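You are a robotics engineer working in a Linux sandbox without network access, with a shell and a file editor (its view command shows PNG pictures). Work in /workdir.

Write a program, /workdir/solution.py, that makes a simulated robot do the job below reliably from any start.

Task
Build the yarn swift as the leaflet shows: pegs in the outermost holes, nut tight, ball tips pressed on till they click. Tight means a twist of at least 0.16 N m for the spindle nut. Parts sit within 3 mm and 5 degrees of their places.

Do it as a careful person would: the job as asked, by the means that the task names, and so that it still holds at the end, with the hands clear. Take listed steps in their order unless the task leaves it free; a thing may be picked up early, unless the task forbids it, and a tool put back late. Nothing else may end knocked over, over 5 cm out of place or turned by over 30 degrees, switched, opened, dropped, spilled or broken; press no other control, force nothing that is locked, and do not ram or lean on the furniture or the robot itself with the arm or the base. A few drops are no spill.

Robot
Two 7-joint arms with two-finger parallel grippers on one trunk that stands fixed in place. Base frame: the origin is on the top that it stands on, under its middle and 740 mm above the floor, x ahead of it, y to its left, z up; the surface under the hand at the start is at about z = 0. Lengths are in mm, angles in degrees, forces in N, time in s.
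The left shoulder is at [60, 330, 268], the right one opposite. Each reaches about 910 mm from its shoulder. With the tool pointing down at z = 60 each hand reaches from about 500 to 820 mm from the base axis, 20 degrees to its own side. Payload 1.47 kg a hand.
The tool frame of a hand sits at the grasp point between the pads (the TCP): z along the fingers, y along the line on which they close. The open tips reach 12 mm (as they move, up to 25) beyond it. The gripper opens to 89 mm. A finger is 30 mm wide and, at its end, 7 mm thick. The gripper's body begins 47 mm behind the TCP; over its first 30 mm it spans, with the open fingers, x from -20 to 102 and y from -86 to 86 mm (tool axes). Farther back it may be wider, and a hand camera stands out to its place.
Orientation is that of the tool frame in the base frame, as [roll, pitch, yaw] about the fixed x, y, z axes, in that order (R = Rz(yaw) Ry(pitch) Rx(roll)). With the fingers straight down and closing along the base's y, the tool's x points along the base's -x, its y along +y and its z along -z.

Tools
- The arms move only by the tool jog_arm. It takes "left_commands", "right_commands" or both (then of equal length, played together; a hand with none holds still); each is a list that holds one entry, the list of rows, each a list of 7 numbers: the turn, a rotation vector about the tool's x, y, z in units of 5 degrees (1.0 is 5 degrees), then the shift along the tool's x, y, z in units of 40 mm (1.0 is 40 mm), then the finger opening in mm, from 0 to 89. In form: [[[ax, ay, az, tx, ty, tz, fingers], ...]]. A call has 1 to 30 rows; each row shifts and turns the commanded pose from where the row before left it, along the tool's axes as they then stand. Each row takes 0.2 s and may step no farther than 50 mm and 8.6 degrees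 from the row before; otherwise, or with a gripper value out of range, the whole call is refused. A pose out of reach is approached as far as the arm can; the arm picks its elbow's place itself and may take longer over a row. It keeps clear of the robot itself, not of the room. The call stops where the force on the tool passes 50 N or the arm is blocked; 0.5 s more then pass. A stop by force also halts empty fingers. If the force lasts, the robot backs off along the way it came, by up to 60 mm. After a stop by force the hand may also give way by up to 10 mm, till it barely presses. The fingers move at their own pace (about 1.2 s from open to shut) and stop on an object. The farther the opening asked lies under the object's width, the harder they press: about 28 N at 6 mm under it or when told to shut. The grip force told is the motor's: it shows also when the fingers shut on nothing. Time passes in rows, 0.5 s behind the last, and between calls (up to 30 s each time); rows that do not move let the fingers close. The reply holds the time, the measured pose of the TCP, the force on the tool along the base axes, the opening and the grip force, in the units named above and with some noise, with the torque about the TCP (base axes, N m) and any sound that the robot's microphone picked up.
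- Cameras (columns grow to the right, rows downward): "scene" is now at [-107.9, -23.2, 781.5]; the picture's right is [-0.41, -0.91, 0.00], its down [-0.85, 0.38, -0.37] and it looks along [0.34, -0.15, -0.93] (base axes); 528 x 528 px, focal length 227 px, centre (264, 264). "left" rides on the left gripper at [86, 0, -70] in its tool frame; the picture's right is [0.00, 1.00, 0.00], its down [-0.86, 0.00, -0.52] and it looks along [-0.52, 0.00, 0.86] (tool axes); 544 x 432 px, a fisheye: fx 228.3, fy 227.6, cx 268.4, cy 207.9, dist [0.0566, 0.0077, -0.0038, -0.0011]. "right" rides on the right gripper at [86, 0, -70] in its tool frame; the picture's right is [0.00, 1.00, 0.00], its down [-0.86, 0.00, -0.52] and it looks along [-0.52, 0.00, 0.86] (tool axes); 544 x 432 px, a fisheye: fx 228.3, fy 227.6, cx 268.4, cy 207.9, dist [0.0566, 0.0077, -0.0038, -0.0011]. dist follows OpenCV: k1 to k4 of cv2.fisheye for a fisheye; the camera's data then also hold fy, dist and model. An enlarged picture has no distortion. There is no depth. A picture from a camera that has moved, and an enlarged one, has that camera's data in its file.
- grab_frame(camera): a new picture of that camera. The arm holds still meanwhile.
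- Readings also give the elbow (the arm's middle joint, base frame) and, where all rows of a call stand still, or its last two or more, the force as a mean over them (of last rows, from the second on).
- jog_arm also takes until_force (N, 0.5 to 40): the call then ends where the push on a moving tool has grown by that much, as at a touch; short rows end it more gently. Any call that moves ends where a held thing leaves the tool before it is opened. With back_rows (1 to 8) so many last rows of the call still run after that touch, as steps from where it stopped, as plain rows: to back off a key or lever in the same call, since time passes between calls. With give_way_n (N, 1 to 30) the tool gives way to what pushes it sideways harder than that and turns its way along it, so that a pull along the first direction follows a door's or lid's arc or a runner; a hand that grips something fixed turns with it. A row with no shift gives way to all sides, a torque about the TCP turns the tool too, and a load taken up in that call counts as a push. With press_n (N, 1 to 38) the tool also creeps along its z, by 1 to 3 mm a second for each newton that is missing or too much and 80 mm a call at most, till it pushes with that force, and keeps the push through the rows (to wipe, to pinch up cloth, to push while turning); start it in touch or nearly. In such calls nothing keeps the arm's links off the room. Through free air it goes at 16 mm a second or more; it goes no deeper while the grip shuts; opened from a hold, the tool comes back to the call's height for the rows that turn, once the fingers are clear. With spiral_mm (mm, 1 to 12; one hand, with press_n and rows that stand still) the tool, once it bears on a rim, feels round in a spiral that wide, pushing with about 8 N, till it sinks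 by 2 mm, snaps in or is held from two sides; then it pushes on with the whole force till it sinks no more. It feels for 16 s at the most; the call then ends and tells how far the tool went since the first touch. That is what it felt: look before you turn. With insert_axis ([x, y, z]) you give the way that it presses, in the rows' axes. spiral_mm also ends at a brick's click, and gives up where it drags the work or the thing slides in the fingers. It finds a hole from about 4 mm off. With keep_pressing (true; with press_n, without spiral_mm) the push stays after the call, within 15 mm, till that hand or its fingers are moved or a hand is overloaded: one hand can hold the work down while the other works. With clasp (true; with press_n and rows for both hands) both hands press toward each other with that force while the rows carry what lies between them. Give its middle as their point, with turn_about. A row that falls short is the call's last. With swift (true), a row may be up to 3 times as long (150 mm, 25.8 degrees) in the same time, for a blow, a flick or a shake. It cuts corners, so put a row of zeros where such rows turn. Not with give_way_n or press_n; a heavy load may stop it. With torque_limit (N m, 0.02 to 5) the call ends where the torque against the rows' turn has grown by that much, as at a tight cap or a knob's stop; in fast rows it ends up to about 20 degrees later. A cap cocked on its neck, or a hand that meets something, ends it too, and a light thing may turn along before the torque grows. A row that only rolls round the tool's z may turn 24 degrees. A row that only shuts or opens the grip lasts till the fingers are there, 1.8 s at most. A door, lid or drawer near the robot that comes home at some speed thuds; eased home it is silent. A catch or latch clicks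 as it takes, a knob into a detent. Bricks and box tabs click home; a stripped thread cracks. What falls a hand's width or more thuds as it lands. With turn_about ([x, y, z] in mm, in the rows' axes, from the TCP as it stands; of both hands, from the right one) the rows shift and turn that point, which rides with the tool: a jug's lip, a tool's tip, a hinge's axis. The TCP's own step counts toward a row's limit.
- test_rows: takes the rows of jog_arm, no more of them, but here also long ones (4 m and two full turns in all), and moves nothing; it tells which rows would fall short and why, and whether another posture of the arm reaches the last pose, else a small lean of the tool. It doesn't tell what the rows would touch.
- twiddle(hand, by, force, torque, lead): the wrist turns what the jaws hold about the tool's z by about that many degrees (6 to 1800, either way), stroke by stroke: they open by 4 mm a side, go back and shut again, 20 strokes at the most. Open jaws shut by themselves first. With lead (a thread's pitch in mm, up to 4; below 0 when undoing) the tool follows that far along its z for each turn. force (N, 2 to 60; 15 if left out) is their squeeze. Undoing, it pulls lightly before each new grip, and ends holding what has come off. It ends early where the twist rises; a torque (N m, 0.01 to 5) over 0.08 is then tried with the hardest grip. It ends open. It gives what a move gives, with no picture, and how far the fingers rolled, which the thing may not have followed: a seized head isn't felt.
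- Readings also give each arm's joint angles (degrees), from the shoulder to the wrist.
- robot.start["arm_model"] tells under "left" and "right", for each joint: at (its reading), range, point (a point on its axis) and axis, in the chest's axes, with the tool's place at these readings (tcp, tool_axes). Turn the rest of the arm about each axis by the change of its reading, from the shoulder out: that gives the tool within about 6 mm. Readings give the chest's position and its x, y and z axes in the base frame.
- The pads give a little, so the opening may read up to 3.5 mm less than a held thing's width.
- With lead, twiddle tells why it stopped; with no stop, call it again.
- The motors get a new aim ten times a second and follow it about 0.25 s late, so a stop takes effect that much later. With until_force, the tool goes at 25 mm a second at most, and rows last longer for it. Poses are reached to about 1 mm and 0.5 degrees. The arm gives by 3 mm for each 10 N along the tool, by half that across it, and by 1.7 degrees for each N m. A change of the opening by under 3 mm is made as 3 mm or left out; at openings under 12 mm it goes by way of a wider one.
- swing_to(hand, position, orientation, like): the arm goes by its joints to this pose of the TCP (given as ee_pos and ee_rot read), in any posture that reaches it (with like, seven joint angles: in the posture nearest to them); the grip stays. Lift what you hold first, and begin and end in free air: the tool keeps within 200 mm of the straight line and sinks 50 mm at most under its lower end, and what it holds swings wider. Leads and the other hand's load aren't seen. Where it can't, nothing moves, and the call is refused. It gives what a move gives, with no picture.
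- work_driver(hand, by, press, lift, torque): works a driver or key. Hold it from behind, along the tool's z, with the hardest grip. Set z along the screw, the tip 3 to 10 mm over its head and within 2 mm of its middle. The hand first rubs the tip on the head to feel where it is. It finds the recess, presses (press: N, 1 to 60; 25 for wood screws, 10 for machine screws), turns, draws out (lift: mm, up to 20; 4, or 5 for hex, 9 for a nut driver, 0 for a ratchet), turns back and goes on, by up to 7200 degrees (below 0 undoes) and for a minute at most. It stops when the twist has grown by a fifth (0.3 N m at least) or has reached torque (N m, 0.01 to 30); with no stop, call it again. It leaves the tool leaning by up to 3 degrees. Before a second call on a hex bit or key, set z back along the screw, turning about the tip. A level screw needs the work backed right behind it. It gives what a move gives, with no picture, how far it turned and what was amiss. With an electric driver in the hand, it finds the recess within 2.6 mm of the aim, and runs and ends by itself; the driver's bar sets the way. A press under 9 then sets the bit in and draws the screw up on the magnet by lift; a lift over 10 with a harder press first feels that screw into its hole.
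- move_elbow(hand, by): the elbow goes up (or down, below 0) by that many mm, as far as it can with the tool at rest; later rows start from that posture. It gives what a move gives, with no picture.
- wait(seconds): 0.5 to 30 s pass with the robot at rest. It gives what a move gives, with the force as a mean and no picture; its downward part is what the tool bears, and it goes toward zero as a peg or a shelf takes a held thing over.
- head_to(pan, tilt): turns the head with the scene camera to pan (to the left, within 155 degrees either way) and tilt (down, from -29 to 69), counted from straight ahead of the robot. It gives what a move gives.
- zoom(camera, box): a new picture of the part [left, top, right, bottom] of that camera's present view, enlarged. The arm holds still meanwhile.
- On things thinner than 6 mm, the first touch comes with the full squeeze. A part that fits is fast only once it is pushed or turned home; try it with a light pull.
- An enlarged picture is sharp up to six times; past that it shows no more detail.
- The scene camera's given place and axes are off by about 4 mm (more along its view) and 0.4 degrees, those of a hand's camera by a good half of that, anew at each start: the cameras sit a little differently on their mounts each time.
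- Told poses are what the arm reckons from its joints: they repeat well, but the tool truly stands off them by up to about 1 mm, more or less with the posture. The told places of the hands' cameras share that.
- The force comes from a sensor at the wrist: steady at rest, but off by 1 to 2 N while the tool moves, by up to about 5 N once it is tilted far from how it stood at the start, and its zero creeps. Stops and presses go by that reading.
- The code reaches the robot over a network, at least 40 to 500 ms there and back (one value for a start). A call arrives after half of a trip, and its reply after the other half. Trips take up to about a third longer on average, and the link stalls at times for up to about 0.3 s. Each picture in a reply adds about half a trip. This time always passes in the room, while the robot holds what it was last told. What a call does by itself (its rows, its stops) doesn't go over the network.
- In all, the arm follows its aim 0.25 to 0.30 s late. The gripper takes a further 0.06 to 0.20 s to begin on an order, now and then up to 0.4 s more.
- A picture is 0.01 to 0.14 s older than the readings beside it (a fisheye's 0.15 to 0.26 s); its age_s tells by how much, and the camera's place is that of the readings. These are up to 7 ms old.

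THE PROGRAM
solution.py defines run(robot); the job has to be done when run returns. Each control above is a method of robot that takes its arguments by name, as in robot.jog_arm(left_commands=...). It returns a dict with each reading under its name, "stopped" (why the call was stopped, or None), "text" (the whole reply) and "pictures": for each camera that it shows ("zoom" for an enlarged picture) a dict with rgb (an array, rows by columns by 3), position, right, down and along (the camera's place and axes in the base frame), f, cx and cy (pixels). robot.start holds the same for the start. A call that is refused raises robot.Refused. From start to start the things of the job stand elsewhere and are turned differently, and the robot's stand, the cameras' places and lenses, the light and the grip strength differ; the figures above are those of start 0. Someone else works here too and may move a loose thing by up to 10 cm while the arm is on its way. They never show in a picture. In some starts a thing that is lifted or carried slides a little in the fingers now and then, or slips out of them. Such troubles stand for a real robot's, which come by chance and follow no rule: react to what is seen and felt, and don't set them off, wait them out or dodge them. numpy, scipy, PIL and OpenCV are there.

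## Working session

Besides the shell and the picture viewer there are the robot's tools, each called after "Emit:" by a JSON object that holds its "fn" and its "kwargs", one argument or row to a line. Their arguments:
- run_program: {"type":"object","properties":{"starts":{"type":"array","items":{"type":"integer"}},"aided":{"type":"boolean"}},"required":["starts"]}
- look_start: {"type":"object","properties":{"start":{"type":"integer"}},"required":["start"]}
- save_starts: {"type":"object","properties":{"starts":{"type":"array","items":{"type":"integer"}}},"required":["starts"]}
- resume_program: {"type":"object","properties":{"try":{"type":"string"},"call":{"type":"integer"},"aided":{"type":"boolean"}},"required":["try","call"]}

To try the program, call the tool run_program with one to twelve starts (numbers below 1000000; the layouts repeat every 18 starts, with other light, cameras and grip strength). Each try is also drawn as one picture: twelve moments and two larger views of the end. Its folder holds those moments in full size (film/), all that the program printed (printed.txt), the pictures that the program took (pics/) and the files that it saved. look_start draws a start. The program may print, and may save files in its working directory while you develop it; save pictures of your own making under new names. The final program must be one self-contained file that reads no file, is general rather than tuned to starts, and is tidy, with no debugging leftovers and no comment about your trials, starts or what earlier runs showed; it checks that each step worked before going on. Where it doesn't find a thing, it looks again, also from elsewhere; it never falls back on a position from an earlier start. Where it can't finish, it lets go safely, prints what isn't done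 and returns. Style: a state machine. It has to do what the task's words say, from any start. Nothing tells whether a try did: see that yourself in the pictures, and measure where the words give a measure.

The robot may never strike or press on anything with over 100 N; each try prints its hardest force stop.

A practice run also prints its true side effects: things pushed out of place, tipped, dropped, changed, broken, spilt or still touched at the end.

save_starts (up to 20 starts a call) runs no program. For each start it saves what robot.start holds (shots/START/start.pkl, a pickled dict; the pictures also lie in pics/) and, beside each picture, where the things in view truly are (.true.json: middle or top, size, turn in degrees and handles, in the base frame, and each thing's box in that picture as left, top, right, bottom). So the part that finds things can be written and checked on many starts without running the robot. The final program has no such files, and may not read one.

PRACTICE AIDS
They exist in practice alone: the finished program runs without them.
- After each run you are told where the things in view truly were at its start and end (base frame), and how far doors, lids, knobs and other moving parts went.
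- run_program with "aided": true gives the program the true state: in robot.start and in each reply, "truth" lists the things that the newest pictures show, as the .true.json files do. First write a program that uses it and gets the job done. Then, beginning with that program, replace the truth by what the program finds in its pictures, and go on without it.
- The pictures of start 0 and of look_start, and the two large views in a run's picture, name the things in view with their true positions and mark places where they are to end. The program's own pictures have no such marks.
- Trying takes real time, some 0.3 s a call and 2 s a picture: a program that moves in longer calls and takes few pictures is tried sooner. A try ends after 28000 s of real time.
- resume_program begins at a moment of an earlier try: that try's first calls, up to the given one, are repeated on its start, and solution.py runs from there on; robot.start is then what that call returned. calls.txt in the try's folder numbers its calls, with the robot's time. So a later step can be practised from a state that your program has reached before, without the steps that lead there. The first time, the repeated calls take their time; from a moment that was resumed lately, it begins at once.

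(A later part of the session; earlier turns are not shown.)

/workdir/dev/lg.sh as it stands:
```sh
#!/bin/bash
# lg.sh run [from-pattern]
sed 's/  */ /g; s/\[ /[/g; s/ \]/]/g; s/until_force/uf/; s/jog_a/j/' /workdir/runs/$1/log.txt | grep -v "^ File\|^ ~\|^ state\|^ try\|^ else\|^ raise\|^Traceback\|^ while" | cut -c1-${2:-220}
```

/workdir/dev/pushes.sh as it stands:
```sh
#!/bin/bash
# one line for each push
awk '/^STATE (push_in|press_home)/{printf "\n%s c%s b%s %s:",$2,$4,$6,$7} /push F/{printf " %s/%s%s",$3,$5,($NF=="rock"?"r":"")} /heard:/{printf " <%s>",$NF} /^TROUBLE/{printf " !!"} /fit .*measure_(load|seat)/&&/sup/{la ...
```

```bash
cd /workdir && dev/lg.sh 036_start45 200 | grep -v fit_rest | awk '/STATE approach/{n++} {print}' | sed -n '/STATE choose call 1[5-9][0-9]/,$p' | head -120; ls runs/036_start45/pics | tail -20
```

```text
STATE choose call 172 built 6 upper arm
STATE approach call 172 built 6 washer
 173 270s swing l [304.3 93.7 199.3] [-179.9 -0.1 -60.2] F [0.1 0.3 0.1] T [-5 1 -2] w 46.3 0.2
 174 272s swing l [109.9 -140.4 95.3] [-180. 0.4 -74.7] F [-0.2 0.5 0.3] T [-7 -4 -1] w 46.3 0.1
 175 273s j l 2 [110.6 -139.8 95.1] [-179.8 -0.1 -75.1] F [-0.1 0.4 0.2] T [-5 -2 -2] w 46.3 0.1
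 fit 44 fitted sup 0.94 n 150 at [112.8 -140.7 0.] d [2.3 -0.9 0.] [0. 0. 0.]
STATE pick call 176 built 6 washer
 177 274s j l 1 [113. -140.3 70.8] [-179.8 -0.1 -75.1] F [0. 0.5 0.3] T [-6 -1 -1] w 46.3 0.0
 178 276s j l 6 {'uf': 8} [112.8 -140.6 35.8] [-179.8 -0.1 -75.1] F [0. 0.4 0.3] T [-5 0 -1] w 46.3 0.0
 179 277s j l 1 [112.7 -140.4 37.7] [-179.8 -0.1 -75.1] F [0. 0.4 0.1] T [-6 0 -1] w 46.3 0.0
 180 278s j l 2 [112.9 -140.4 29.3] [-179.8 -0.1 -75.1] F [0.1 0.3 0.3] T [-3 1 -1] w 46.3 0.1
 181 280s j l 2 [112.7 -140.7 26.2] [-179.8 -0.1 -75.1] F [0. 0.2 0.3] T [-2 0 -2] w 46.3 0.0
 182 281s j l 2 [112.7 -140.8 26.3] [-179.8 -0.1 -75.1] F [-0.1 0.2 0.5] T [-2 0 -2] w 31.2 27.6
 fit 45 measure_load sup 0.98 n 110 at [112.3 -140.8 -0.] d [-0.1 -0.5 0.] [0. 0. 0.]
 184 283s j l 6 [112.6 -140.5 49.6] [-179.8 -0.1 -75.1] F [-0.2 0.3 -0.1] T [-3 -2 -1] w 31.2 27.8
 185 285s j l 4 [112.5 -140.8 96.5] [-179.8 -0.1 -75.1] F [-0.1 0.3 0.1] T [-4 -2 -2] w 31.2 27.8
STATE bring call 185 built 6 washer
 186 287s swing l [320.8 112.3 200.3] [-179.3 -0.1 -29.7] F [0. 0.3 0.3] T [-4 -1 -1] w 0.0 22.4 heard: thud stopped (left hand): the held thing left the tool; the commanded pose is now the measured o
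TROUBLE the left arm was stopped: stopped (left hand): the held thing left the tool; the commanded pose is now the measured one
PRINT the left arm was stopped: stopped (left hand): the held thing left the tool; the commanded pose is now the measured one
STATE recover call 186 built 6 washer
 187 289s j l 2 [319.7 111.8 200.1] [-179.3 -0.1 -29.7] F [-0.2 0.3 0.4] T [-4 -3 -1] w 45.5 0.0
 188 290s j l 1 [319.7 111.8 200.1] [-179.3 -0.1 -29.7] F [0. 0.3 0.3] T [-3 -1 -1] w 45.5 0.1
STATE search call 188 built 6 
 189 292s swing l [400.3 391.6 392.] [-179.6 -0.2 15.3] F [-0.1 0.1 0.4] T [1 -2 -1] w 45.5 0.0
 190 294s swing l [184.1 546.9 560.3] [179.9 -0.2 59.9] F [0. 0.1 0.2] T [-1 -1 -1] w 45.5 0.0
 191 296s swing r [309.9 -140.3 430.5] [179.8 -0.1 0.3] F [0. 0.5 0.] T [-8 -1 0] w 88.9 0.0
STATE survey call 192 built 6 
 193 297s swing r [249.9 -240. 430.] [180. -0.2 0.2] F [0. 0.2 0.] T [-4 -1 -1] w 88.9 0.1
 195 299s swing r [309.9 -330.6 559.7] [-180. -0.2 0.3] F [-0.1 0.5 -0.2] T [-8 -3 0] w 88.9 0.0
 196 301s swing l [335.2 355.6 499.] [-179.9 0.2 30.1] F [0. 0.4 0.2] T [-6 0 -1] w 45.5 0.0
 197 303s swing l [249.6 109.9 430.2] [-179.9 0.1 -0.2] F [-0.1 0.4 0.5] T [-4 -2 0] w 45.5 0.0
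 199 306s swing l [318. 295.3 431.9] [180. 0.2 -0.1] F [0. 0.1 0.2] T [-1 0 -1] w 45.5 0.0
 200 307s swing l [250. 460. 430.1] [179.9 0.1 -0.1] F [-0.1 0.3 0.4] T [-3 -2 0] w 45.5 0.0
 202 310s swing l [250. 810.2 430.] [179.8 -0.1 -0.1] F [-0.2 0.5 0.4] T [-7 -3 -1] w 45.2 0.0
STATE choose call 203 built 6 
 204 313s swing l [184.9 547. 560.3] [-179.8 0.1 59.8] F [0. 0.3 0.3] T [-5 0 -1] w 45.5 0.1
TROUBLE the washer cannot be brought to its place
PRINT the washer cannot be brought to its place
STATE recover call 204 built 6 
 205 316s j l 1 [184.9 546.9 560.3] [-179.8 0.1 59.8] F [-0.1 0.5 0.4] T [-7 -2 -1] w 45.5 0.1
STATE choose call 205 built 6 
TROUBLE the washer cannot be brought to its place
PRINT the washer cannot be brought to its place
STATE recover call 205 built 6 
 206 320s j l 1 [184.9 547. 560.3] [-179.8 0.1 59.8] F [-0.1 0.4 0.3] T [-6 -1 -1] w 45.5 0.1
STATE choose call 206 built 6 
TROUBLE the washer cannot be brought to its place
PRINT the washer cannot be brought to its place
STATE recover call 206 built 6 
 207 324s j l 1 [184.9 546.9 560.3] [-179.8 0.1 59.8] F [0. 0.3 0.3] T [-5 0 -1] w 45.5 0.1
STATE choose call 207 built 6 
TROUBLE the washer cannot be brought to its place
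PRINT the washer cannot be brought to its place
STATE recover call 207 built 6 
 208 327s j l 1 [184.9 547. 560.3] [-179.8 0.1 59.8] F [-0.1 0.4 0.4] T [-6 -2 -1] w 45.5 0.0
STATE choose call 208 built 6 
TROUBLE the washer cannot be brought to its place
PRINT the washer cannot be brought to its place
STATE recover call 208 built 6 
 209 330s j l 1 [184.9 547. 560.3] [-179.8 0.1 59.8] F [-0.2 0.3 0.3] T [-5 -3 -1] w 45.5 0.1
STATE choose call 209 built 6 
TROUBLE the washer cannot be brought to its place
PRINT the washer cannot be brought to its place
STATE recover call 209 built 6 
 210 334s j l 1 [184.9 546.9 560.3] [-179.8 0.1 59.8] F [-0.3 0.3 0.2] T [-5 -4 -1] w 45.5 0.1
STATE choose call 210 built 6 
TROUBLE the washer cannot be brought to its place
PRINT the washer cannot be brought to its place
STATE recover call 210 built 6 
 211 337s j l 1 [184.9 547. 560.3] [-179.8 0.1 59.8] F [-0.1 0.3 0.3] T [-5 -1 -1] w 45.5 0.1
STATE choose call 211 built 6 
TROUBLE the washer cannot be brought to its place
PRINT the washer cannot be brought to its place
STATE recover call 211 built 6 
 212 340s j l 1 [184.9 546.9 560.3] [-179.8 0.1 59.8] F [-0.1 0.4 0.3] T [-6 -2 -1] w 45.5 0.1
STATE choose call 212 built 6 
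TROUBLE the washer cannot be brought to its place
PRINT the washer cannot be brought to its place
STATE give_up call 212 built 6 
PRINT Not done: washer, nut, peg, peg, peg, peg, ball, ball, ball, ball
 213 344s j l 1 [184.9 547. 560.3] [-179.8 0.1 59.8] F [-0.2 0.3 0.3] T [-4 -3 -1] w 45.5 0.1
 214 346s j l 2 [184.9 546.9 560.3] [-179.8 0.1 59.8] F [-0.1 0.3 0.3] T [-5 -2 -1] w 59.5 0.1
 215 346s j l 1 [184.9 546.9 560.3] [-179.8 0.1 59.8] F [0. 0.1 0.2] T [-2 0 -1] w 59.5 0.0
192_zoom.json
192_zoom.png
193_zoom.json
193_zoom.png
202_zoom.json
202_zoom.png
207_zoom.json
207_zoom.png
214_zoom.json
214_zoom.png
224_zoom.json
224_zoom.png
226_zoom.json
226_zoom.png
231_zoom.json
231_zoom.png
234_zoom.json
234_zoom.png
236_zoom.json
236_zoom.png
```

```bash
cd /workdir && cat tmp/mock.py; cat tmp/dry.py | head -80
```

```text
# kinematic stand-in for the robot, to shake out slips of the pen; injects random troubles
exec(open('dev/lib.py').read())
import traceback,random
class Mock:
    class Refused(Exception): pass
    def __init__(s,st,p): s.start=pickle.load(open(f'shots/{st}/start.pkl','rb')); s.r={k:v for k,v in s.start.items() if k!='pictures'}; s.p=p; s.n=0
    def set(s,n,P,q=None):
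        h=s.H[n]; s.r[n+'_ee_pos']=place_of(P); s.r[n+'_ee_rot']=Rot.from_matrix(P[:3,:3]).as_euler('xyz',degrees=True)
        if q is None:
            q,ok=h.chain.inverse(P); q=q[0]
            if not ok[0]: print('   out of reach',n,place_of(P).round(),q.round(),traceback.extract_stack()[-6].name,traceback.extract_stack()[-5].name)
        s.r[n+'_joint angles']=q
    def out(s,stopped=None,**k): s.n+=1; return dict(s.r,stopped=stopped,text='',**k)
    def swing_to(s,hand,position,orientation,like): s.set(hand,frame(position,Rot.from_euler('xyz',orientation,degrees=True).as_matrix()),np.array(like)); return s.out()
    def jog_arm(s,left_commands=None,right_commands=None,**o):
        n='left' if left_commands else 'right'; rows=np.array((left_commands or right_commands)[0]); assert 1<=len(rows)<=30
        P=s.H[n].aim
        for r in rows:
            assert norm(r[3:6])*40<=50 and norm(r[:3])*5<=8.6,r
            P=P@nudge([*(r[3:6]*40),*(r[:3]*5)])
        s.set(n,P); w=rows[-1,6]; j=s.job; who=[f.name for f in traceback.extract_stack()]
        if w>0: s.r[n+'_width'],s.r[n+'_finger_force']=w,0
        elif 'close_on_part' in who: s.r[n+'_width'],s.r[n+'_finger_force']=j.move.width-1,26
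        elif s.r[n+'_finger_force']<1 or s.H[n].load and random.random()<s.p/10: s.r[n+'_width'],s.r[n+'_finger_force']=0,20
        if 'tighten' in who: s.r[n+'_ft_torque']=[0,0,s.r[n+'_ft_torque'][2]+.05]
        return s.out()
    def twiddle(s,hand,**k): s.set(hand,s.job.move.put); s.r[hand+'_width'],s.r[hand+'_finger_force']=38,0; return s.out('tight')
    def zoom(s,camera,box):
        T=s.H[camera].pose@s.H[camera].eye
        return s.out(pictures={'zoom':dict(rgb=np.zeros((8,8,3)),position=place_of(T),right=T[:3,0],down=T[:3,1],along=T[:3,2],f=900,cx=272,cy=272)})
def mock(st,p=0,seed=0):
    global fit_rest,fit,shows,fit_mount,best_turn,sight,table_sides
    random.seed(seed); truth=fake_room(st); m=Mock(st,p); job=Job.__new__(Job)
    table_sides=lambda pics:truth.table_sides
    job.__init__(m); m.H={h.name:h for h in job.hands}; m.job=job
    fit=lambda pics,sol,g,*a:Fit(g,.9 if random.random()>p else .1,[]); fit_mount=lambda a,b,g:(np.eye(4),g); best_turn=lambda a,b,g,c:g@upright((0,0,0),random.uniform(-20,5))
    def fit_rest(pic,part):
        if part.fallen or getattr(part,'tossed',0)==len(part.misses): return Fit(part.pose,.9,[])
        part.tossed=len(part.misses); t=random.choice(RESTS[part.name]); print('   tossed',part.name,t)
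        return Fit(part.ground@upright((0,0,0),random.uniform(0,360)*(not part.kind.length))@resting(part.name,t),.9,[])
    def shows(pic,sol,pose): return .9 if not isinstance(sol[0],Notch) or job.part.name in('base','lower arm') else .1
    def sight(pic,kind,n,strict): return [Sighting(.9,q.pose) for q in truth.parts if q.kind.patch==kind!='peg']+[Sighting(.9,upright((random.uniform(100,450),random.uniform(-500,400),0),random.uniform(0,360)))]*(kind=='peg')
    f=Push.__dict__.get('_f',Push.follow); Push._f=f
    def follow(s,poses):
        f(s,poses); s.force=max(0,(12-s.lead[2])*.9); s.height=max(s.lead[2]*1.0,0); s.drift=[0,0]
        if job.part.name=='ball' and s.force>12: s.hand.clicked=True
    Push.follow=follow
    job.run(job.survey); print(st,seed,'built',len(job.built),'calls',m.n,flush=True)
if __name__=='__main__':
    for a in sys.argv[2:]: mock(int(a),float(sys.argv[1]),int(a))
# dry.py <-|step|stepF> <seeds> [layouts]: planning only; the part of that step is displaced (F: and falls over)
exec(open('dev/lib.py').read())
import builtins
def swing(s,goal,joints):
    s.readings[s.name+'_joint angles']=joints; s.readings[s.name+'_ee_pos']=place_of(goal); s.readings[s.name+'_ee_rot']=Rot.from_matrix(goal[:3,:3]).as_euler('xyz',degrees=True); s.aim=goal
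Hand.swing=swing
def setw(h,w): h.readings[h.name+'_width']=w; h.opening=w
def dry(st,seed,move=None,fall=False,keep=None):
    rng=np.random.default_rng([seed,st,move or 0])
    room=fake_room(st); job=Job.__new__(Job); Job.__init__(job,room.hands[0].robot); job.hands=room.hands; job.room=room; job.hand=room.hands[0]
    notes=[]; t=time.time(); moved=move is None
    job.plan_site(); tmax=0; worst=99
    while len(job.built)<16:
        t1=time.time()
        try:
            job.choices=0
            job.choose(); tmax=max(tmax,time.time()-t1); h=job.move.hand; p=job.part; worst=min(worst,job.move.score)
            job.send(h,raised(job.move.pick,HOVER)); setw(h,job.move.width+14)
            if not moved and len(job.built)==move:
                moved=True
                for k in range(500):
                    if fall:
                        c=(place_of(p.pose)+(place_of(job.target)-place_of(p.pose))*max(rng.uniform(-.5,1),0))*[1,1,0]
                        P=upright(c+flat(rng.uniform(0,360))*rng.uniform(0,80),yaw_of(p.pose)+rng.choice([90,-90])+rng.uniform(-30,30) if p.kind.length else rng.uniform(0,360))@resting(p.name,rng.choice([r for r in RESTS[p.name] if r]))
                    else: P=upright(place_of(p.pose)+flat(rng.uniform(0,360))*rng.uniform(40,100),yaw_of(p.pose)+rng.uniform(-15,15))
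                    b=placed(P,part_balls(p.name))
                    if gaps(MAST+room.columns()+room.shapes(q for q in room.parts if q is not p),b)>(3 if fall else 12) and b[:,0].min()>0 and b[:,1].min()>room.table_sides[0]+30 and b[:,1].max()<room.table_sides[1]-30:
                        p.lose(); p.pose=P; notes.append(f'moved {p.name} to {place_of(P)[:2].round()} tilt {tilt_of(P):.0f}'); break
                if p.name=='base': job.plan_site()
                continue
            h.load,h.load_pose=p,inv(job.move.hold); setw(h,job.move.width)
            job.send(h,raised(job.move.put,rise_over(p.name,job.target)))
            h.load=None; p.pose=job.move.put@inv(job.move.hold)
            if job.aside and p.name in RESTS: p.pose=p.ground@resting(p.name,min(RESTS[p.name],key=lambda r:abs(r-tilt_of(p.pose))))
            top=job.target[2,3]+p.kind.top; G=raised(job.move.put,max(top,SPINDLE_TOP)+50-job.move.put[2,3]); swing(h,G,h.chain.inverse(G)[0][0])
            if job.aside:
                notes.append(f'relay {p.name}{len(job.built)} {h.name[0]} {place_of(p.pose)[:2].round()} {tilt_of(p.pose):.0f}')
                if not job.built: job.plan_site()
            else:
                p.pose=job.target; p.fitted=True; job.built.append(p)
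                if fall and moved and all(q.fitted for q in room.parts if q.misses): break
            if len(notes)>12: raise Trouble('loop')
        except Trouble as e:
            notes.append(f'FAIL {len(job.built)} {e}')
            if keep is not None: keep.append(topview(room,text=f'{st} {seed} {e}'[:40]))
            break
    print(st,seed,job.worker.name[0],'%.0fs max %.1f worst %.0f'%(time.time()-t,tmax,worst),*notes,sep=' | ',flush=True)
    return job
if __name__=='__main__':
    a=sys.argv[1]; mv=None if a=='-' else int(a.rstrip('F')); keep=[]
    for st in (map(int,sys.argv[3:]) if len(sys.argv)>3 else range(18)):
        for seed in range(int(sys.argv[2])): dry(st,seed,mv,a.endswith('F'),keep)
    if keep: sheet(keep[:12],3,620,f'/workdir/tmp/fail_{a}.png')
```

```bash
cd /workdir && for s in 36 38 39 42 43 44 49 50 51 53; do echo "== $s"; dev/pushes.sh 036_start$s | grep ball | cut -c1-230; done
```

```text
== 36
push_in c490 b12 ball: 0.3/11.7 1.8/9.0 3.0/8.0 2.7/6.8 3.3/6.4 3.6/5.5
press_home c503 b12 ball: 0.5/8.6 2.8/5.9 5.2/5.0 6.7/3.8 7.6/1.5 <snap> 7.7/-1.2
push_in c540 b13 ball: 0.6/12.5 1.9/9.3 2.8/8.2 3.0/6.7 4.0/6.4 4.9/6.0
press_home c555 b13 ball: 0.3/8.5 2.5/5.8 5.5/4.9 7.2/3.3 <snap> 7.6/0.3 !!
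push_in c615 b14 ball: 0.6/12.0 1.7/8.7 2.3/7.7 3.2/7.1 3.3/6.1 3.7/6.0 5.0/5.7
press_home c629 b14 ball: 1.1/9.2 3.4/6.7 5.6/5.8 6.8/3.3 8.4/2.5 10.7/1.6 12.8/1.1 <snap> 11.7/-3.2
push_in c668 b15 ball: 0.8/12.1 2.3/9.5 2.6/8.1 3.5/7.1 3.0/6.0
press_home c682 b15 ball: 1.1/8.7 3.3/6.0 5.4/4.2 7.6/2.9 <snap> 6.6/-1.0
== 38
push_in c488 b12 ball: 0.8/12.6 2.0/9.6 3.0/8.9 4.1/8.3 4.0/7.5r 4.1/7.6 4.8/7.2 5.8/6.5 6.4/6.4 7.0/5.4
press_home c503 b12 ball: 0.6/8.6 2.4/5.8 4.9/5.3 7.3/4.6 10.4/3.9 13.0/2.9 14.4/2.4 16.8/2.0 18.3/1.4 <snap> 15.2/-2.6r
push_in c540 b13 ball: 0.6/11.6 2.9/9.7 4.6/9.2 4.7/8.6r 5.6/8.4 5.6/7.8r 6.3/8.0 7.3/7.5
press_home c553 b13 ball: 1.0/7.9 4.6/5.7 7.2/4.6 9.8/3.7 13.5/2.7 16.3/2.3 17.7/1.8 19.0/1.1 <snap> 17.2/-2.4r
push_in c592 b14 ball: 1.1/12.7 2.7/9.4 2.7/8.5 3.5/8.2 3.3/7.7r 4.1/7.5 4.8/7.2 5.8/6.5 6.3/6.0
press_home c606 b14 ball: <thud> -0.3/8.0 -0.7/3.1 -0.6/1.0 -0.3/-1.3 -0.5/-3.6 -0.2/-6.0 !! !!
push_in c647 b14 ball: 0.7/12.0 1.9/9.1 2.4/7.9 3.0/7.4 2.6/6.1 3.2/5.8
press_home c660 b14 ball: 0.5/9.2 2.6/6.1 4.0/3.9 6.1/2.9 7.6/1.7 <snap> 6.8/-2.2
push_in c797 b15 ball: 0.9/12.3 2.6/9.7 3.7/8.5 3.5/8.0r 4.3/8.0 5.3/7.2 5.6/7.0 6.9/6.6
press_home c810 b15 ball: 1.9/9.7 4.2/6.8 6.9/5.5 8.4/3.4 10.9/2.4 12.6/1.3 16.0/1.1 17.9/0.5 <snap> 16.0/-3.3
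== 39
push_in c535 b12 ball: 0.0/12.3 1.3/7.9 3.3/7.2 4.3/6.7 5.0/6.0
press_home c547 b12 ball: 0.5/7.9 3.5/6.0 4.9/4.3 7.4/4.0 9.5/2.6 11.7/1.6 13.9/1.4 <snap> 13.3/-2.7
push_in c588 b13 ball: 0.3/11.8 2.4/9.0 3.1/8.2 4.3/7.5 5.2/7.1 6.4/6.6 6.6/5.3
press_home c604 b13 ball: 0.6/8.0 2.9/5.4 5.3/4.6 8.7/4.1 12.0/3.1 15.5/2.5 17.3/1.6 <snap> 14.9/-2.2
push_in c644 b14 ball: 0.1/12.4 2.0/9.5 2.1/7.6 2.3/6.5 2.4/6.4 3.3/4.5
press_home c659 b14 ball: 0.8/8.5 2.6/5.8 4.2/3.9 5.8/2.7 7.3/1.6 7.5/-1.1 <snap> 8.5/-3.2
push_in c697 b15 ball: 0.5/12.4 1.8/8.7 2.6/7.9 3.1/7.3 3.7/6.9 5.0/6.2 5.0/4.8
press_home c709 b15 ball: 0.6/8.3 2.8/5.4 4.8/4.0 7.3/3.0 9.3/1.8 11.5/0.9 14.2/0.2 <snap> 14.3/-3.8
== 42
push_in c551 b12 ball: 0.4/12.3 2.1/8.9 2.8/8.2 3.8/7.9 4.4/7.2 5.3/6.8 6.1/6.6 6.7/6.3
press_home c568 b12 ball: 0.2/8.4 2.5/5.9 5.2/5.2 7.5/4.5 9.8/3.9 12.5/3.0 14.6/2.2 <snap> 13.2/-1.8
push_in c607 b13 ball: 0.4/12.5 1.5/9.2 2.7/8.4 3.0/7.5 3.2/6.5 3.7/6.1 5.3/5.5
press_home c619 b13 ball: 0.8/8.5 2.9/5.7 4.8/4.4 7.5/3.5 8.0/0.9 <snap> 9.7/-0.5
push_in c658 b14 ball: 0.4/11.8 2.1/8.3 2.7/7.3 3.2/6.7 3.5/6.1 4.5/5.9
press_home c671 b14 ball: 1.5/8.7 4.4/6.2 5.8/4.2 7.4/3.0 9.3/1.9 11.3/1.1 <snap> 10.2/-3.0
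push_in c708 b15 ball: 0.5/12.1 2.3/9.4 2.7/7.9 3.4/7.2 3.5/6.0
press_home c718 b15 ball: 0.3/9.3 2.6/5.9 4.6/4.4 6.8/3.1 9.4/1.9 <snap> 8.7/-1.8
== 43
push_in c497 b12 ball: 1.1/12.3 3.0/9.3 3.8/8.4 3.4/8.0r 4.1/7.8 5.4/7.7 6.3/7.1 7.2/7.0
press_home c514 b12 ball: 1.5/8.6 5.1/6.7 7.9/5.8 10.0/4.3 12.5/3.3 14.3/2.7 16.5/2.1 17.7/1.7 19.3/1.6 19.3/1.2r <snap> 17.7/-2.7
push_in c553 b13 ball: 0.3/12.1 3.0/9.9 3.8/9.0 3.6/8.0r 3.7/7.6 4.1/6.9 4.7/6.7 5.6/6.1 6.8/5.9
press_home c571 b13 ball: 0.7/8.5 2.9/5.5 6.0/5.1 8.9/4.1 12.1/3.7 <snap> 11.0/-0.8 <one> !! !!
push_in c639 b14 ball: 0.4/12.4 1.6/9.1 2.0/7.8 3.0/6.7 2.8/5.4
press_home c649 b14 ball: 0.3/8.9 3.0/6.0 4.1/4.3 6.0/2.6 7.6/1.6 <snap> 7.1/-2.0
push_in c744 b15 ball: 0.3/11.9 2.0/9.2 2.4/8.0 2.7/7.1 3.8/6.8 4.7/6.3 5.0/4.9
press_home c756 b15 ball: 1.0/9.0 3.6/5.7 5.3/4.1 7.9/3.2 11.0/2.1 13.6/0.8 <snap> 12.6/-2.6
== 44
push_in c514 b12 ball: -0.1/12.2 1.2/8.3 2.1/7.2 2.9/6.7 2.8/5.1
press_home c526 b12 ball: 0.7/8.7 2.9/6.3 5.0/5.0 7.1/3.9 8.6/2.8 9.4/0.3 <snap> 10.3/-1.4
push_in c560 b13 ball: 1.1/12.3 2.2/9.1 3.3/8.6 3.7/8.0 5.5/7.7 5.8/7.2 6.3/6.3 7.5/6.3
press_home c577 b13 ball: 1.4/9.0 4.9/7.5 6.4/5.0 9.2/4.2 11.7/3.8 14.3/2.9 17.2/2.3 19.1/2.0 <snap> 16.0/-2.1r
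push_in c616 b14 ball: 0.4/12.3 2.3/9.8 2.7/8.5 3.2/7.5 3.6/7.5 4.6/6.7 6.1/6.2 6.0/4.8
press_home c629 b14 ball: 0.3/8.8 3.5/5.9 5.7/4.8 7.7/3.7 9.4/2.4 11.3/1.3 13.4/0.7 16.0/0.1 <snap> 14.1/-3.7
push_in c670 b15 ball: 0.4/11.7 2.3/8.8 2.8/7.6 3.9/7.5 4.5/6.6 4.6/5.6
press_home c681 b15 ball: 0.6/8.3 2.3/5.4 4.2/4.2 7.2/3.4 9.9/2.2 8.3/-1.1 <snap> 10.8/-2.3
== 49
push_in c568 b12 ball: 0.3/12.0 1.3/8.6 2.5/7.6 2.9/6.7 3.2/6.2 4.9/5.7
press_home c583 b12 ball: <thud> -0.1/8.4 0.1/3.9 0.1/1.6 0.1/-0.6 0.2/-2.8 0.4/-5.7 0.7/-7.7 !! !!
push_in c627 b12 ball: 0.2/11.5 1.3/7.9 2.3/7.1 3.0/5.8
press_home c636 b12 ball: 0.7/8.3 3.4/6.7 5.0/4.5 6.8/3.7 8.6/2.4 10.8/1.6 <snap> 10.5/-2.0
push_in c671 b13 ball: 0.9/12.0 2.7/9.8 3.4/8.2 3.9/7.8 4.0/6.2 4.5/6.0
press_home c686 b13 ball: 0.4/8.4 3.2/6.0 5.6/4.9 7.8/3.7 10.4/2.7 <snap> 9.6/-1.2
push_in c724 b14 ball: 0.8/12.5 2.7/8.7 3.3/8.1 4.1/7.5 5.0/7.2 5.9/6.6 6.8/6.2
press_home c740 b14 ball: 1.5/9.5 4.9/6.7 7.1/5.4 8.5/3.5 10.4/2.7 12.5/1.9 14.6/1.0 16.6/0.4 17.9/0.0 18.5/-0.2 <snap> 16.5/-3.8r !!
push_in c873 b15 ball: 0.1/12.0 1.3/8.7 2.0/7.3 2.5/6.4 3.3/5.6
press_home c885 b15 ball: 1.3/10.0 4.1/6.9 6.5/5.4 7.3/3.0 8.8/2.0 11.4/0.7 13.8/0.1 <snap> 13.1/-4.5
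== 50
push_in c513 b12 ball: 0.0/11.5 1.3/8.5 2.3/7.7 2.2/6.3 3.0/5.7
press_home c523 b12 ball: 0.1/8.0 2.9/6.0 4.5/4.7 6.1/3.5 <snap> 5.4/0.0
push_in c557 b13 ball: 1.7/11.8 2.9/9.0 2.9/7.6 3.4/7.6 4.1/6.5 4.8/6.2 5.5/5.7
press_home c573 b13 ball: 0.8/8.2 3.2/5.5 5.2/4.6 7.8/3.3 8.8/1.2 <snap> 9.2/-1.2
push_in c608 b14 ball: 0.3/12.5 2.8/9.5 4.1/9.2 2.8/7.3r 3.6/7.5 4.8/7.4 6.2/7.2 6.5/5.4
press_home c625 b14 ball: 0.3/8.1 2.8/5.8 5.6/5.3 8.0/4.4 9.3/3.0 10.5/0.9 <snap> 11.3/-1.2
push_in c664 b15 ball: 0.6/12.1 2.6/9.2 3.2/8.0 4.0/7.8 5.3/7.1 5.8/6.2 5.6/4.8
press_home c676 b15 ball: 1.0/8.4 3.3/5.1 5.3/4.1 8.0/3.0 10.4/1.9 12.7/1.0 16.0/0.4 <snap> 14.4/-3.0
== 51
push_in c532 b12 ball: 0.3/11.9 1.5/8.9 2.4/7.7 3.8/7.1 4.9/6.9 5.4/6.7 6.3/6.4 7.1/5.8
press_home c545 b12 ball: 1.7/8.6 5.0/6.4 6.4/4.4 8.8/3.9 11.3/2.9 13.7/2.3 16.2/1.6 17.7/1.3 18.6/1.2 <snap> 14.9/-3.0r
push_in c586 b13 ball: 0.6/11.9 3.1/9.6 4.1/8.8 3.7/8.4r 4.7/8.4 6.3/8.2 5.0/6.6r 5.3/6.7 6.1/6.6 7.6/6.4
press_home c601 b13 ball: 0.3/8.9 2.7/5.2 5.1/4.8 8.4/4.5 11.3/3.3 14.4/2.7 <snap> 13.5/-1.3
push_in c639 b14 ball: 0.8/12.0 2.1/9.1 2.6/7.9 3.0/7.2 3.3/6.8 3.5/5.9
press_home c654 b14 ball: 0.9/8.6 3.1/5.9 5.0/4.3 6.9/3.1 8.9/2.0 <snap> 7.9/-2.2
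push_in c689 b15 ball: 0.9/12.4 2.5/9.7 3.0/8.2 3.4/7.5 3.9/7.2 4.6/5.9
press_home c700 b15 ball: 1.1/9.0 3.6/6.3 6.1/4.7 8.1/3.5 10.4/2.7 <snap> 10.1/-1.2
== 53
push_in c677 b12 ball: 0.3/11.7 1.8/8.7 2.7/7.8 2.3/6.8 2.7/6.5 3.5/6.0 4.2/5.7
press_home c693 b12 ball: 0.4/7.7 2.7/5.1 4.9/4.7 6.8/3.1 8.5/2.3 <snap> 8.0/-0.8
push_in c727 b13 ball: 0.1/12.0 1.6/9.0 2.4/7.8 2.9/6.6 3.0/5.7
press_home c739 b13 ball: 0.7/8.6 3.2/6.0 4.8/4.7 7.1/3.2 <snap> 6.1/-0.8
push_in c775 b14 ball: 0.5/11.6 2.4/9.3 2.7/8.3 2.7/7.3 3.4/7.0 4.3/6.4 5.6/5.7
press_home c791 b14 ball: 1.4/9.0 4.3/6.1 6.7/5.1 8.1/3.0 9.4/2.1 11.3/1.4 13.5/0.4 16.4/0.3 <snap> 14.4/-4.2
push_in c829 b15 ball: 0.6/12.3 2.3/9.5 2.5/8.4 3.8/7.4 4.2/6.6 5.5/6.1 6.1/5.6
press_home c845 b15 ball: 0.9/8.7 3.6/6.0 5.8/5.2 7.4/3.6 9.4/2.4 12.0/1.6 14.2/0.9 16.9/0.1 18.7/-0.4 <snap> 15.5/-4.3r
```

```bash
cd /workdir && dev/lg.sh 036_start38 200 | sed -n '/STATE push_in call 592/,/STATE recover/p' | head -60; echo; dev/lg.sh 036_start49 200 | sed -n '/STATE push_in call 568/,/STATE recover/p' | head -50
```

```text
STATE push_in call 592 built 14 ball
 593 951s j r 2 [449.8 -399.4 225.7] [-179.9 0.1 36.3] F [-0.6 -0.1 0.7] T [2 -9 1] w 26.4 27.7
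 594 952s j r 2 [449.8 -399.9 217.2] [-179.9 0.1 36.2] F [-0.8 -0.2 0.7] T [3 -13 1] w 26.4 28.4
 595 954s j r 4 [449.9 -399.5 213.8] [-179.9 0.1 36.2] F [-0.9 -0.1 0.5] T [1 -15 1] w 26.4 27.5
 596 956s j r 10 [457.2 -407.6 199.5] [-176. 0.7 36.3] F [-0.9 -0.5 1.6] T [5 -17 0] w 26.4 28.4
 push F 1.1 h 12.7 [-1.6 0.7] 
 597 957s j r 2 [459.6 -408.7 195.4] [-175.1 1. 36.3] F [-0.7 -0.2 3.2] T [2 -14 0] w 26.4 27.9
 push F 2.7 h 9.4 [0.7 -0.3] 
 598 958s j r 2 [459.8 -408.9 194.5] [-174.7 1.2 36.3] F [-0.7 -0.2 3.2] T [0 -13 0] w 26.4 27.8
 push F 2.7 h 8.5 [1. -0.6] 
 599 959s j r 2 [459.5 -408.8 193.9] [-174.8 1.2 36.3] F [-0.1 -0.6 4.] T [-1 -12 0] w 26.4 27.7
 push F 3.5 h 8.2 [0.6 -0.3] 
 600 962s j r 10 [459.3 -409. 193.5] [-174.8 1.2 36.3] F [-0.2 -0.8 3.8] T [4 -14 -1] w 26.4 28.2
 push F 3.3 h 7.7 [0.5 -0.6] rock
 601 963s j r 2 [458.9 -408.8 193.] [-174.8 1.1 36.3] F [0. -0.6 4.6] T [-2 -13 0] w 26.4 28.0
 push F 4.1 h 7.5 [-0.1 -0.3] 
 602 964s j r 2 [458.9 -408.8 192.5] [-174.8 1.1 36.3] F [0. -0.9 5.3] T [0 -14 0] w 26.4 27.6
 push F 4.8 h 7.2 [-0.2 -0.2] 
 603 965s j r 2 [459.3 -409. 191.4] [-174.9 1.1 36.3] F [0.2 -1.2 6.3] T [2 -15 -1] w 26.4 28.4
 push F 5.8 h 6.5 [0.1 -0.3] 
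 604 966s j r 2 [460. -409.3 190.6] [-174.6 1.1 36.2] F [0. -0.9 6.8] T [-1 -15 0] w 26.4 27.6
 push F 6.3 h 6.0 [0.8 -0.5] 
 605 969s j r 12 [449.6 -401. 210.1] [179.9 -0.2 36.2] F [-0.9 0. 0.6] T [0 -14 1] w 26.4 27.9
 fit 97 measure_load sup 0.75 n 61 at [450. -400.8 184.] d [0. 0.3 0.6] [0. 0. 0.]
STATE press_home call 606 built 14 ball
 607 971s j r 2 [449.4 -400.9 209.9] [180. -0.2 36.2] F [-0.8 0. 0.7] T [1 -12 1] w 39.7 0.1
 608 972s j r 3 [449.2 -400.9 251.5] [179.9 -0.3 36.2] F [-0.9 -0.3 0.7] T [6 -14 1] w 39.7 0.0 heard: thud
 609 974s j r 2 [449.3 -400.9 251.4] [179.9 -0.2 36.2] F [-1. -0.2 0.8] T [3 -16 0] w 0.0 23.0
 610 974s j r 1 [449.4 -401.2 246.2] [180. -0.2 36.2] F [-0.9 -0.4 0.6] T [5 -13 1] w 0.0 22.5
 611 976s j r 2 [449.8 -401.2 238.3] [180. -0.2 36.2] F [-0.8 -0.5 0.8] T [8 -12 1] w 0.0 23.2
 612 976s j r 1 [449.8 -400. 247.3] [179.9 -0.2 36.2] F [-0.8 -0.2 0.4] T [2 -11 1] w 0.0 22.4
 613 977s j r 2 [450.3 -400.3 239.2] [180. -0.2 36.2] F [-0.8 -0.4 0.5] T [6 -12 1] w 0.0 23.2
 614 979s j r 7 [450.3 -400.1 231.8] [180. -0.2 36.2] F [-0.8 -0.2 1.1] T [3 -12 1] w 0.0 22.5
 615 982s j r 10 [458.9 -408.7 216.8] [-175.7 0.7 36.3] F [-0.7 -0.1 0.8] T [0 -11 0] w 0.0 22.8
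 push F -0.3 h 8.0 [-1.2 0.4] 
 616 983s j r 2 [460.4 -409.5 211.9] [-175.3 0.9 36.3] F [-0.9 -0.3 0.4] T [4 -13 0] w 0.0 23.1
 push F -0.7 h 3.1 [0.7 -0.7] 
 617 984s j r 2 [459.5 -408.9 209.8] [-175.3 0.9 36.3] F [-1. -0.1 0.5] T [2 -15 0] w 0.0 23.2
 push F -0.6 h 1.0 [-0.1 -0.2] 
 618 985s j r 2 [459.7 -408.8 207.4] [-175.3 0.9 36.3] F [-0.9 -0.3 0.8] T [4 -15 -1] w 0.0 22.5
 push F -0.3 h -1.3 [0.2 -0.2] 
 619 986s j r 2 [459.5 -409. 205.2] [-175.3 0.9 36.3] F [-0.8 -0.3 0.6] T [6 -13 1] w 0.0 22.6
 push F -0.5 h -3.6 [0.2 -0.6] 
 620 987s j r 2 [458.9 -408.6 202.7] [-175.3 0.9 36.3] F [-0.6 0.1 0.9] T [-2 -10 0] w 0.0 23.0
 push F -0.2 h -6.0 [-0.3 -0.3] 
 621 990s j r 12 [450.2 -400.7 219.9] [-179.8 0.1 36.2] F [-0.7 -0.4 0.6] T [5 -11 1] w 0.0 22.2
 622 991s j r 3 [450.4 -400.6 249.6] [-179.8 0.1 36.2] F [-0.6 -0.3 0.6] T [4 -10 1] w 0.0 22.3
TROUBLE the ball does not go home
PRINT the ball does not go home
STATE recover call 622 built 14 ball

STATE push_in call 568 built 12 ball
 569 1036s j l 2 [333.1 59.2 225.8] [-179.9 0. -6.7] F [0.1 -0.1 -0.2] T [0 3 1] w 25.6 28.4
 570 1037s j l 2 [333. 59.3 217.5] [-179.9 0. -6.7] F [0.1 -0.1 0.1] T [0 3 0] w 25.6 28.0
 571 1038s j l 1 [332.4 60.2 226.1] [-179.9 0. -6.7] F [0.3 0. -0.2] T [0 6 0] w 25.6 28.0
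 572 1040s j l 2 [332.8 61. 217.6] [-179.9 0.1 -6.7] F [-0.1 -0.1 0.1] T [-1 0 1] w 25.6 27.8
 573 1041s j l 1 [332.7 60.6 226.3] [-179.9 0. -6.7] F [-0.1 -0.1 0.] T [0 0 0] w 25.6 27.6
 574 1042s j l 2 [332.6 60.9 217.8] [-179.9 0. -6.7] F [0.1 0. 0.] T [-1 3 1] w 25.6 27.9
 575 1044s j l 4 [332.8 60.6 214.7] [-179.9 0.1 -6.7] F [0.1 -0.1 0.] T [-1 3 1] w 25.6 27.8
 576 1046s j l 10 [336.6 50.6 200.3] [-176.3 1.9 -6.6] F [-0.1 -0.1 0.3] T [0 0 0] w 25.6 28.3
 push F 0.3 h 12.0 [-0.5 1.8] 
 577 1048s j l 2 [337.4 47.7 196.3] [-175.8 2.2 -6.6] F [0.2 -0.2 1.3] T [-2 2 0] w 25.6 27.6
 push F 1.3 h 8.6 [0.3 -1.2] 
 578 1049s j l 2 [337.3 48.2 194.9] [-175.4 2.4 -6.6] F [0.2 -0.2 2.5] T [-5 4 1] w 25.6 28.1
 push F 2.5 h 7.6 [0.1 -0.5] 
 579 1050s j l 2 [337.4 48.4 193.8] [-175.4 2.4 -6.6] F [0.3 -0.5 2.9] T [0 4 1] w 25.6 28.3
 push F 2.9 h 6.7 [0.2 -0.3] 
 580 1051s j l 2 [337.9 48.2 193.2] [-175.4 2.4 -6.6] F [0.2 -0.4 3.2] T [0 3 1] w 25.6 27.4
 push F 3.2 h 6.2 [0.7 -0.5] 
 581 1052s j l 2 [338.1 48.1 192.1] [-175.4 2.4 -6.6] F [0.1 -0.4 4.9] T [-4 2 1] w 25.6 28.2
 push F 4.9 h 5.7 [0.8 -0.2] 
 582 1055s j l 12 [333.8 59.9 210.9] [-180. -0.1 -6.8] F [0.2 -0.2 0.4] T [-2 1 0] w 25.6 28.0
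 fit 96 measure_load sup 0.92 n 60 at [333.8 59.6 184.4] d [0. -0.1 0.8] [0. 0. 0.]
STATE press_home call 583 built 12 ball
 584 1057s j l 2 [333.6 59.8 210.6] [-179.9 -0.1 -6.8] F [0.1 0. -0.1] T [-2 3 0] w 39.6 0.0
 585 1059s j l 3 [333. 60.2 251.2] [-180. -0.2 -6.8] F [0.2 -0.2 0.1] T [1 4 0] w 39.6 0.1 heard: thud
 586 1061s j l 2 [333.1 60.2 251.2] [-179.9 -0.1 -6.8] F [0.1 -0.1 0.] T [0 3 0] w 0.0 22.8
 587 1062s j l 1 [333. 60. 246.9] [-179.9 -0.1 -6.8] F [-0.1 0. 0.2] T [-1 0 0] w 0.0 22.5
 588 1063s j l 2 [333.5 60. 238.8] [-179.9 -0.1 -6.8] F [0.1 0.1 0.] T [-3 3 1] w 0.0 22.7
 589 1064s j l 1 [332.1 59.9 246.8] [-179.9 -0.1 -6.8] F [0.2 0.1 0.] T [-3 4 0] w 0.0 22.7
 590 1065s j l 2 [332.4 59.8 238.7] [-179.9 -0.1 -6.8] F [0.2 0. 0.1] T [-1 4 0] w 0.0 23.1
 591 1066s j l 1 [333.1 60.3 246.9] [-179.9 -0.1 -6.8] F [0. -0.1 -0.1] T [-1 0 0] w 0.0 22.8
 592 1067s j l 2 [332.1 59.9 238.8] [-179.9 -0.1 -6.8] F [-0.2 0.1 0.] T [-3 -1 0] w 0.0 22.6
 593 1070s j l 7 [332.5 59.8 231.8] [-179.9 -0.1 -6.8] F [-0.1 -0.1 -0.1] T [0 -1 0] w 0.0 22.7
 594 1072s j l 10 [337.2 49. 217.7] [-176.2 1.8 -6.6] F [0. 0. -0.2] T [-3 1 0] w 0.0 22.7
 push F -0.1 h 8.4 [-0.4 1.7] 
 595 1074s j l 2 [337.6 46.4 212.9] [-175.5 2.3 -6.6] F [0.1 0. 0.] T [-2 3 0] w 0.0 23.2
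 push F 0.1 h 3.9 [0.1 -1.3] 
 596 1075s j l 2 [337.2 47.7 210.7] [-175.5 2.3 -6.6] F [0. 0. 0.] T [-2 1 0] w 0.0 22.3
 push F 0.1 h 1.6 [-0.2 -0.1] 
 597 1076s j l 2 [337.4 47.5 208.5] [-175.5 2.3 -6.6] F [0. 0. 0.] T [-1 0 0] w 0.0 22.2
 push F 0.1 h -0.6 [0. -0.5] 
 598 1077s j l 2 [337.1 48.1 206.3] [-175.5 2.3 -6.6] F [0.1 0. 0.1] T [-2 3 0] w 0.0 22.9
 push F 0.2 h -2.8 [-0.2 -0.1] 
 599 1078s j l 2 [337.1 47.9 203.3] [-175.5 2.3 -6.6] F [0.3 -0.7 0.3] T [0 3 0] w 0.0 22.8
 push F 0.4 h -5.7 [-0.1 -0.5] 
 600 1080s j l 2 [338.1 48.4 201.2] [-175.5 2.3 -6.6] F [0.2 -0.7 0.6] T [-1 0 1] w 0.0 23.2
 push F 0.7 h -7.7 [0.9 -0.1] 
 601 1083s j l 12 [332.6 59.8 218.6] [-179.9 0. -6.8] F [0. 0.1 0.] T [-2 2 0] w 0.0 22.8
 602 1084s j l 3 [332.6 59.5 249.2] [-179.9 0. -6.8] F [0.1 0. -0.2] T [-1 2 0] w 0.0 22.5
TROUBLE the ball does not go home
```

```bash
cd /workdir && grep -h "^TROUBLE" runs/036_*/log.txt | sort | uniq -c | sort -rn | cut -c1-200; dev/lg.sh 036_start36 200 | sed -n '/STATE press_home call 555/,/STATE choose/p' | tail -32
```

```text
      9 TROUBLE the washer cannot be brought to its place
      5 TROUBLE the base is not where it was seen
      4 TROUBLE the left arm was stopped: stopped (left hand): the held thing left the tool; the commanded pose is now the measured one
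      2 TROUBLE the washer did not go down to its place
      2 TROUBLE the right hand was stopped: stopped in row 6 (right hand): the held thing left the tool; the commanded pose is now the measured one
      2 TROUBLE the right arm was stopped: stopped (right hand): the held thing left the tool; the commanded pose is now the measured one
      2 TROUBLE the ball is not in its place
      2 TROUBLE the ball does not go home
      1 TROUBLE the right hand was stopped: stopped in row 6 (right hand): the force on the tool changed by as much as was asked; the commanded pose now lies on the row's line, as far along as the too
      1 TROUBLE the place for the peg is not where it was
      1 TROUBLE the left hand was stopped: stopped in row 4 (left hand): the held thing left the tool; the commanded pose is now the measured one
      1 TROUBLE the foot is not in the fingers as it was taken
      1 TROUBLE the fingers did not close on the ball
      1 TROUBLE the ball is not where it was seen
STATE press_home call 555 built 13 ball
 556 1151s j r 2 [115.4 -135.7 209.8] [-179.9 0.2 92.7] F [0.4 0.5 0.] T [-6 5 1] w 40.0 0.0
 557 1152s j r 3 [115.6 -135.6 251.5] [-180. 0.2 92.7] F [0.1 0. -0.3] T [1 1 1] w 40.0 0.1
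 558 1154s j r 2 [115.6 -135.5 251.4] [-180. 0.2 92.7] F [0.4 0.2 0.] T [-2 5 1] w 0.0 21.4
 559 1156s j r 1 [115.8 -135.1 247.1] [-180. 0.2 92.7] F [0.4 0.1 0.] T [0 6 2] w 0.0 21.0
 560 1157s j r 2 [115.8 -135.3 239.1] [-180. 0.2 92.8] F [0. 0.4 0.] T [-4 0 2] w 0.0 21.3
 561 1158s j r 1 [115.7 -135.7 247.3] [-180. 0.1 92.7] F [0.1 0.1 -0.2] T [0 1 2] w 0.0 21.2
 562 1160s j r 2 [115.8 -135.9 238.9] [-180. 0.2 92.7] F [0.2 0.1 0.1] T [0 2 1] w 0.0 21.8
 563 1161s j r 1 [114.4 -135.3 246.7] [-180. 0.2 92.8] F [0.3 0.2 -0.1] T [-2 4 1] w 0.0 21.7
 564 1162s j r 2 [114.6 -135. 239.] [-180. 0.2 92.7] F [0.3 0.3 -0.3] T [-3 3 2] w 0.0 21.9
 565 1165s j r 7 [114.8 -135. 232.1] [-179.9 0.2 92.7] F [0. 0.4 0.] T [-5 -1 2] w 0.0 21.7
 566 1168s j r 10 [105.5 -130.2 217.1] [176.3 2.1 92.7] F [0.1 0.2 0.3] T [-2 -2 2] w 0.0 21.5
 push F 0.3 h 8.5 [2.6 -1.4] 
 567 1169s j r 2 [102.6 -128.3 213.2] [175.9 2.3 92.6] F [-0.2 0.3 2.5] T [2 4 2] w 0.0 21.8
 push F 2.5 h 5.8 [0. 0.3] 
 568 1171s j r 2 [102.4 -128. 211.2] [175.4 2.4 92.7] F [-0.8 0.8 5.5] T [-2 6 1] w 0.0 22.4
 push F 5.5 h 4.9 [0.5 0.3] 
 569 1172s j r 2 [101.6 -127.6 208.9] [175.2 2.9 92.8] F [-1. 0.7 7.2] T [0 3 2] w 0.0 21.7
 push F 7.2 h 3.3 [-0.1 0.5] 
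 570 1174s j r 2 [101.5 -126.8 205.7] [175.1 2.8 92.7] F [-0.4 0.5 7.6] T [-4 0 2] w 0.0 21.8 heard: snap
 push F 7.6 h 0.3 [-0.3 1.4] 
 571 1177s j r 12 [115.4 -135.1 226.7] [-179.8 0.1 92.9] F [0.2 0.4 0.] T [-4 2 1] w 0.0 21.6
 572 1178s j r 3 [115.4 -135.4 257.1] [-179.8 0.1 92.9] F [0.2 0.2 0.4] T [-2 2 1] w 0.0 21.2
STATE check call 572 built 13 ball
 573 1180s j r 2 [115.5 -135.3 257.1] [-179.8 0.1 92.9] F [0.2 0.4 0.1] T [-5 2 0] w 40.0 0.0
 574 1182s j r 1 [115.5 -134.8 251.1] [-179.8 0.1 92.9] F [0. 0.6 -0.1] T [-7 -1 1] w 40.0 0.1
 fit 94 check sup 0.97 n 64 at [116.6 -137.8 177.5] d [-2.6 -1.6 0.] [0. 0. 0.]
STATE tick_off call 575 built 13 ball
STATE choose call 575 built 14 ball
```

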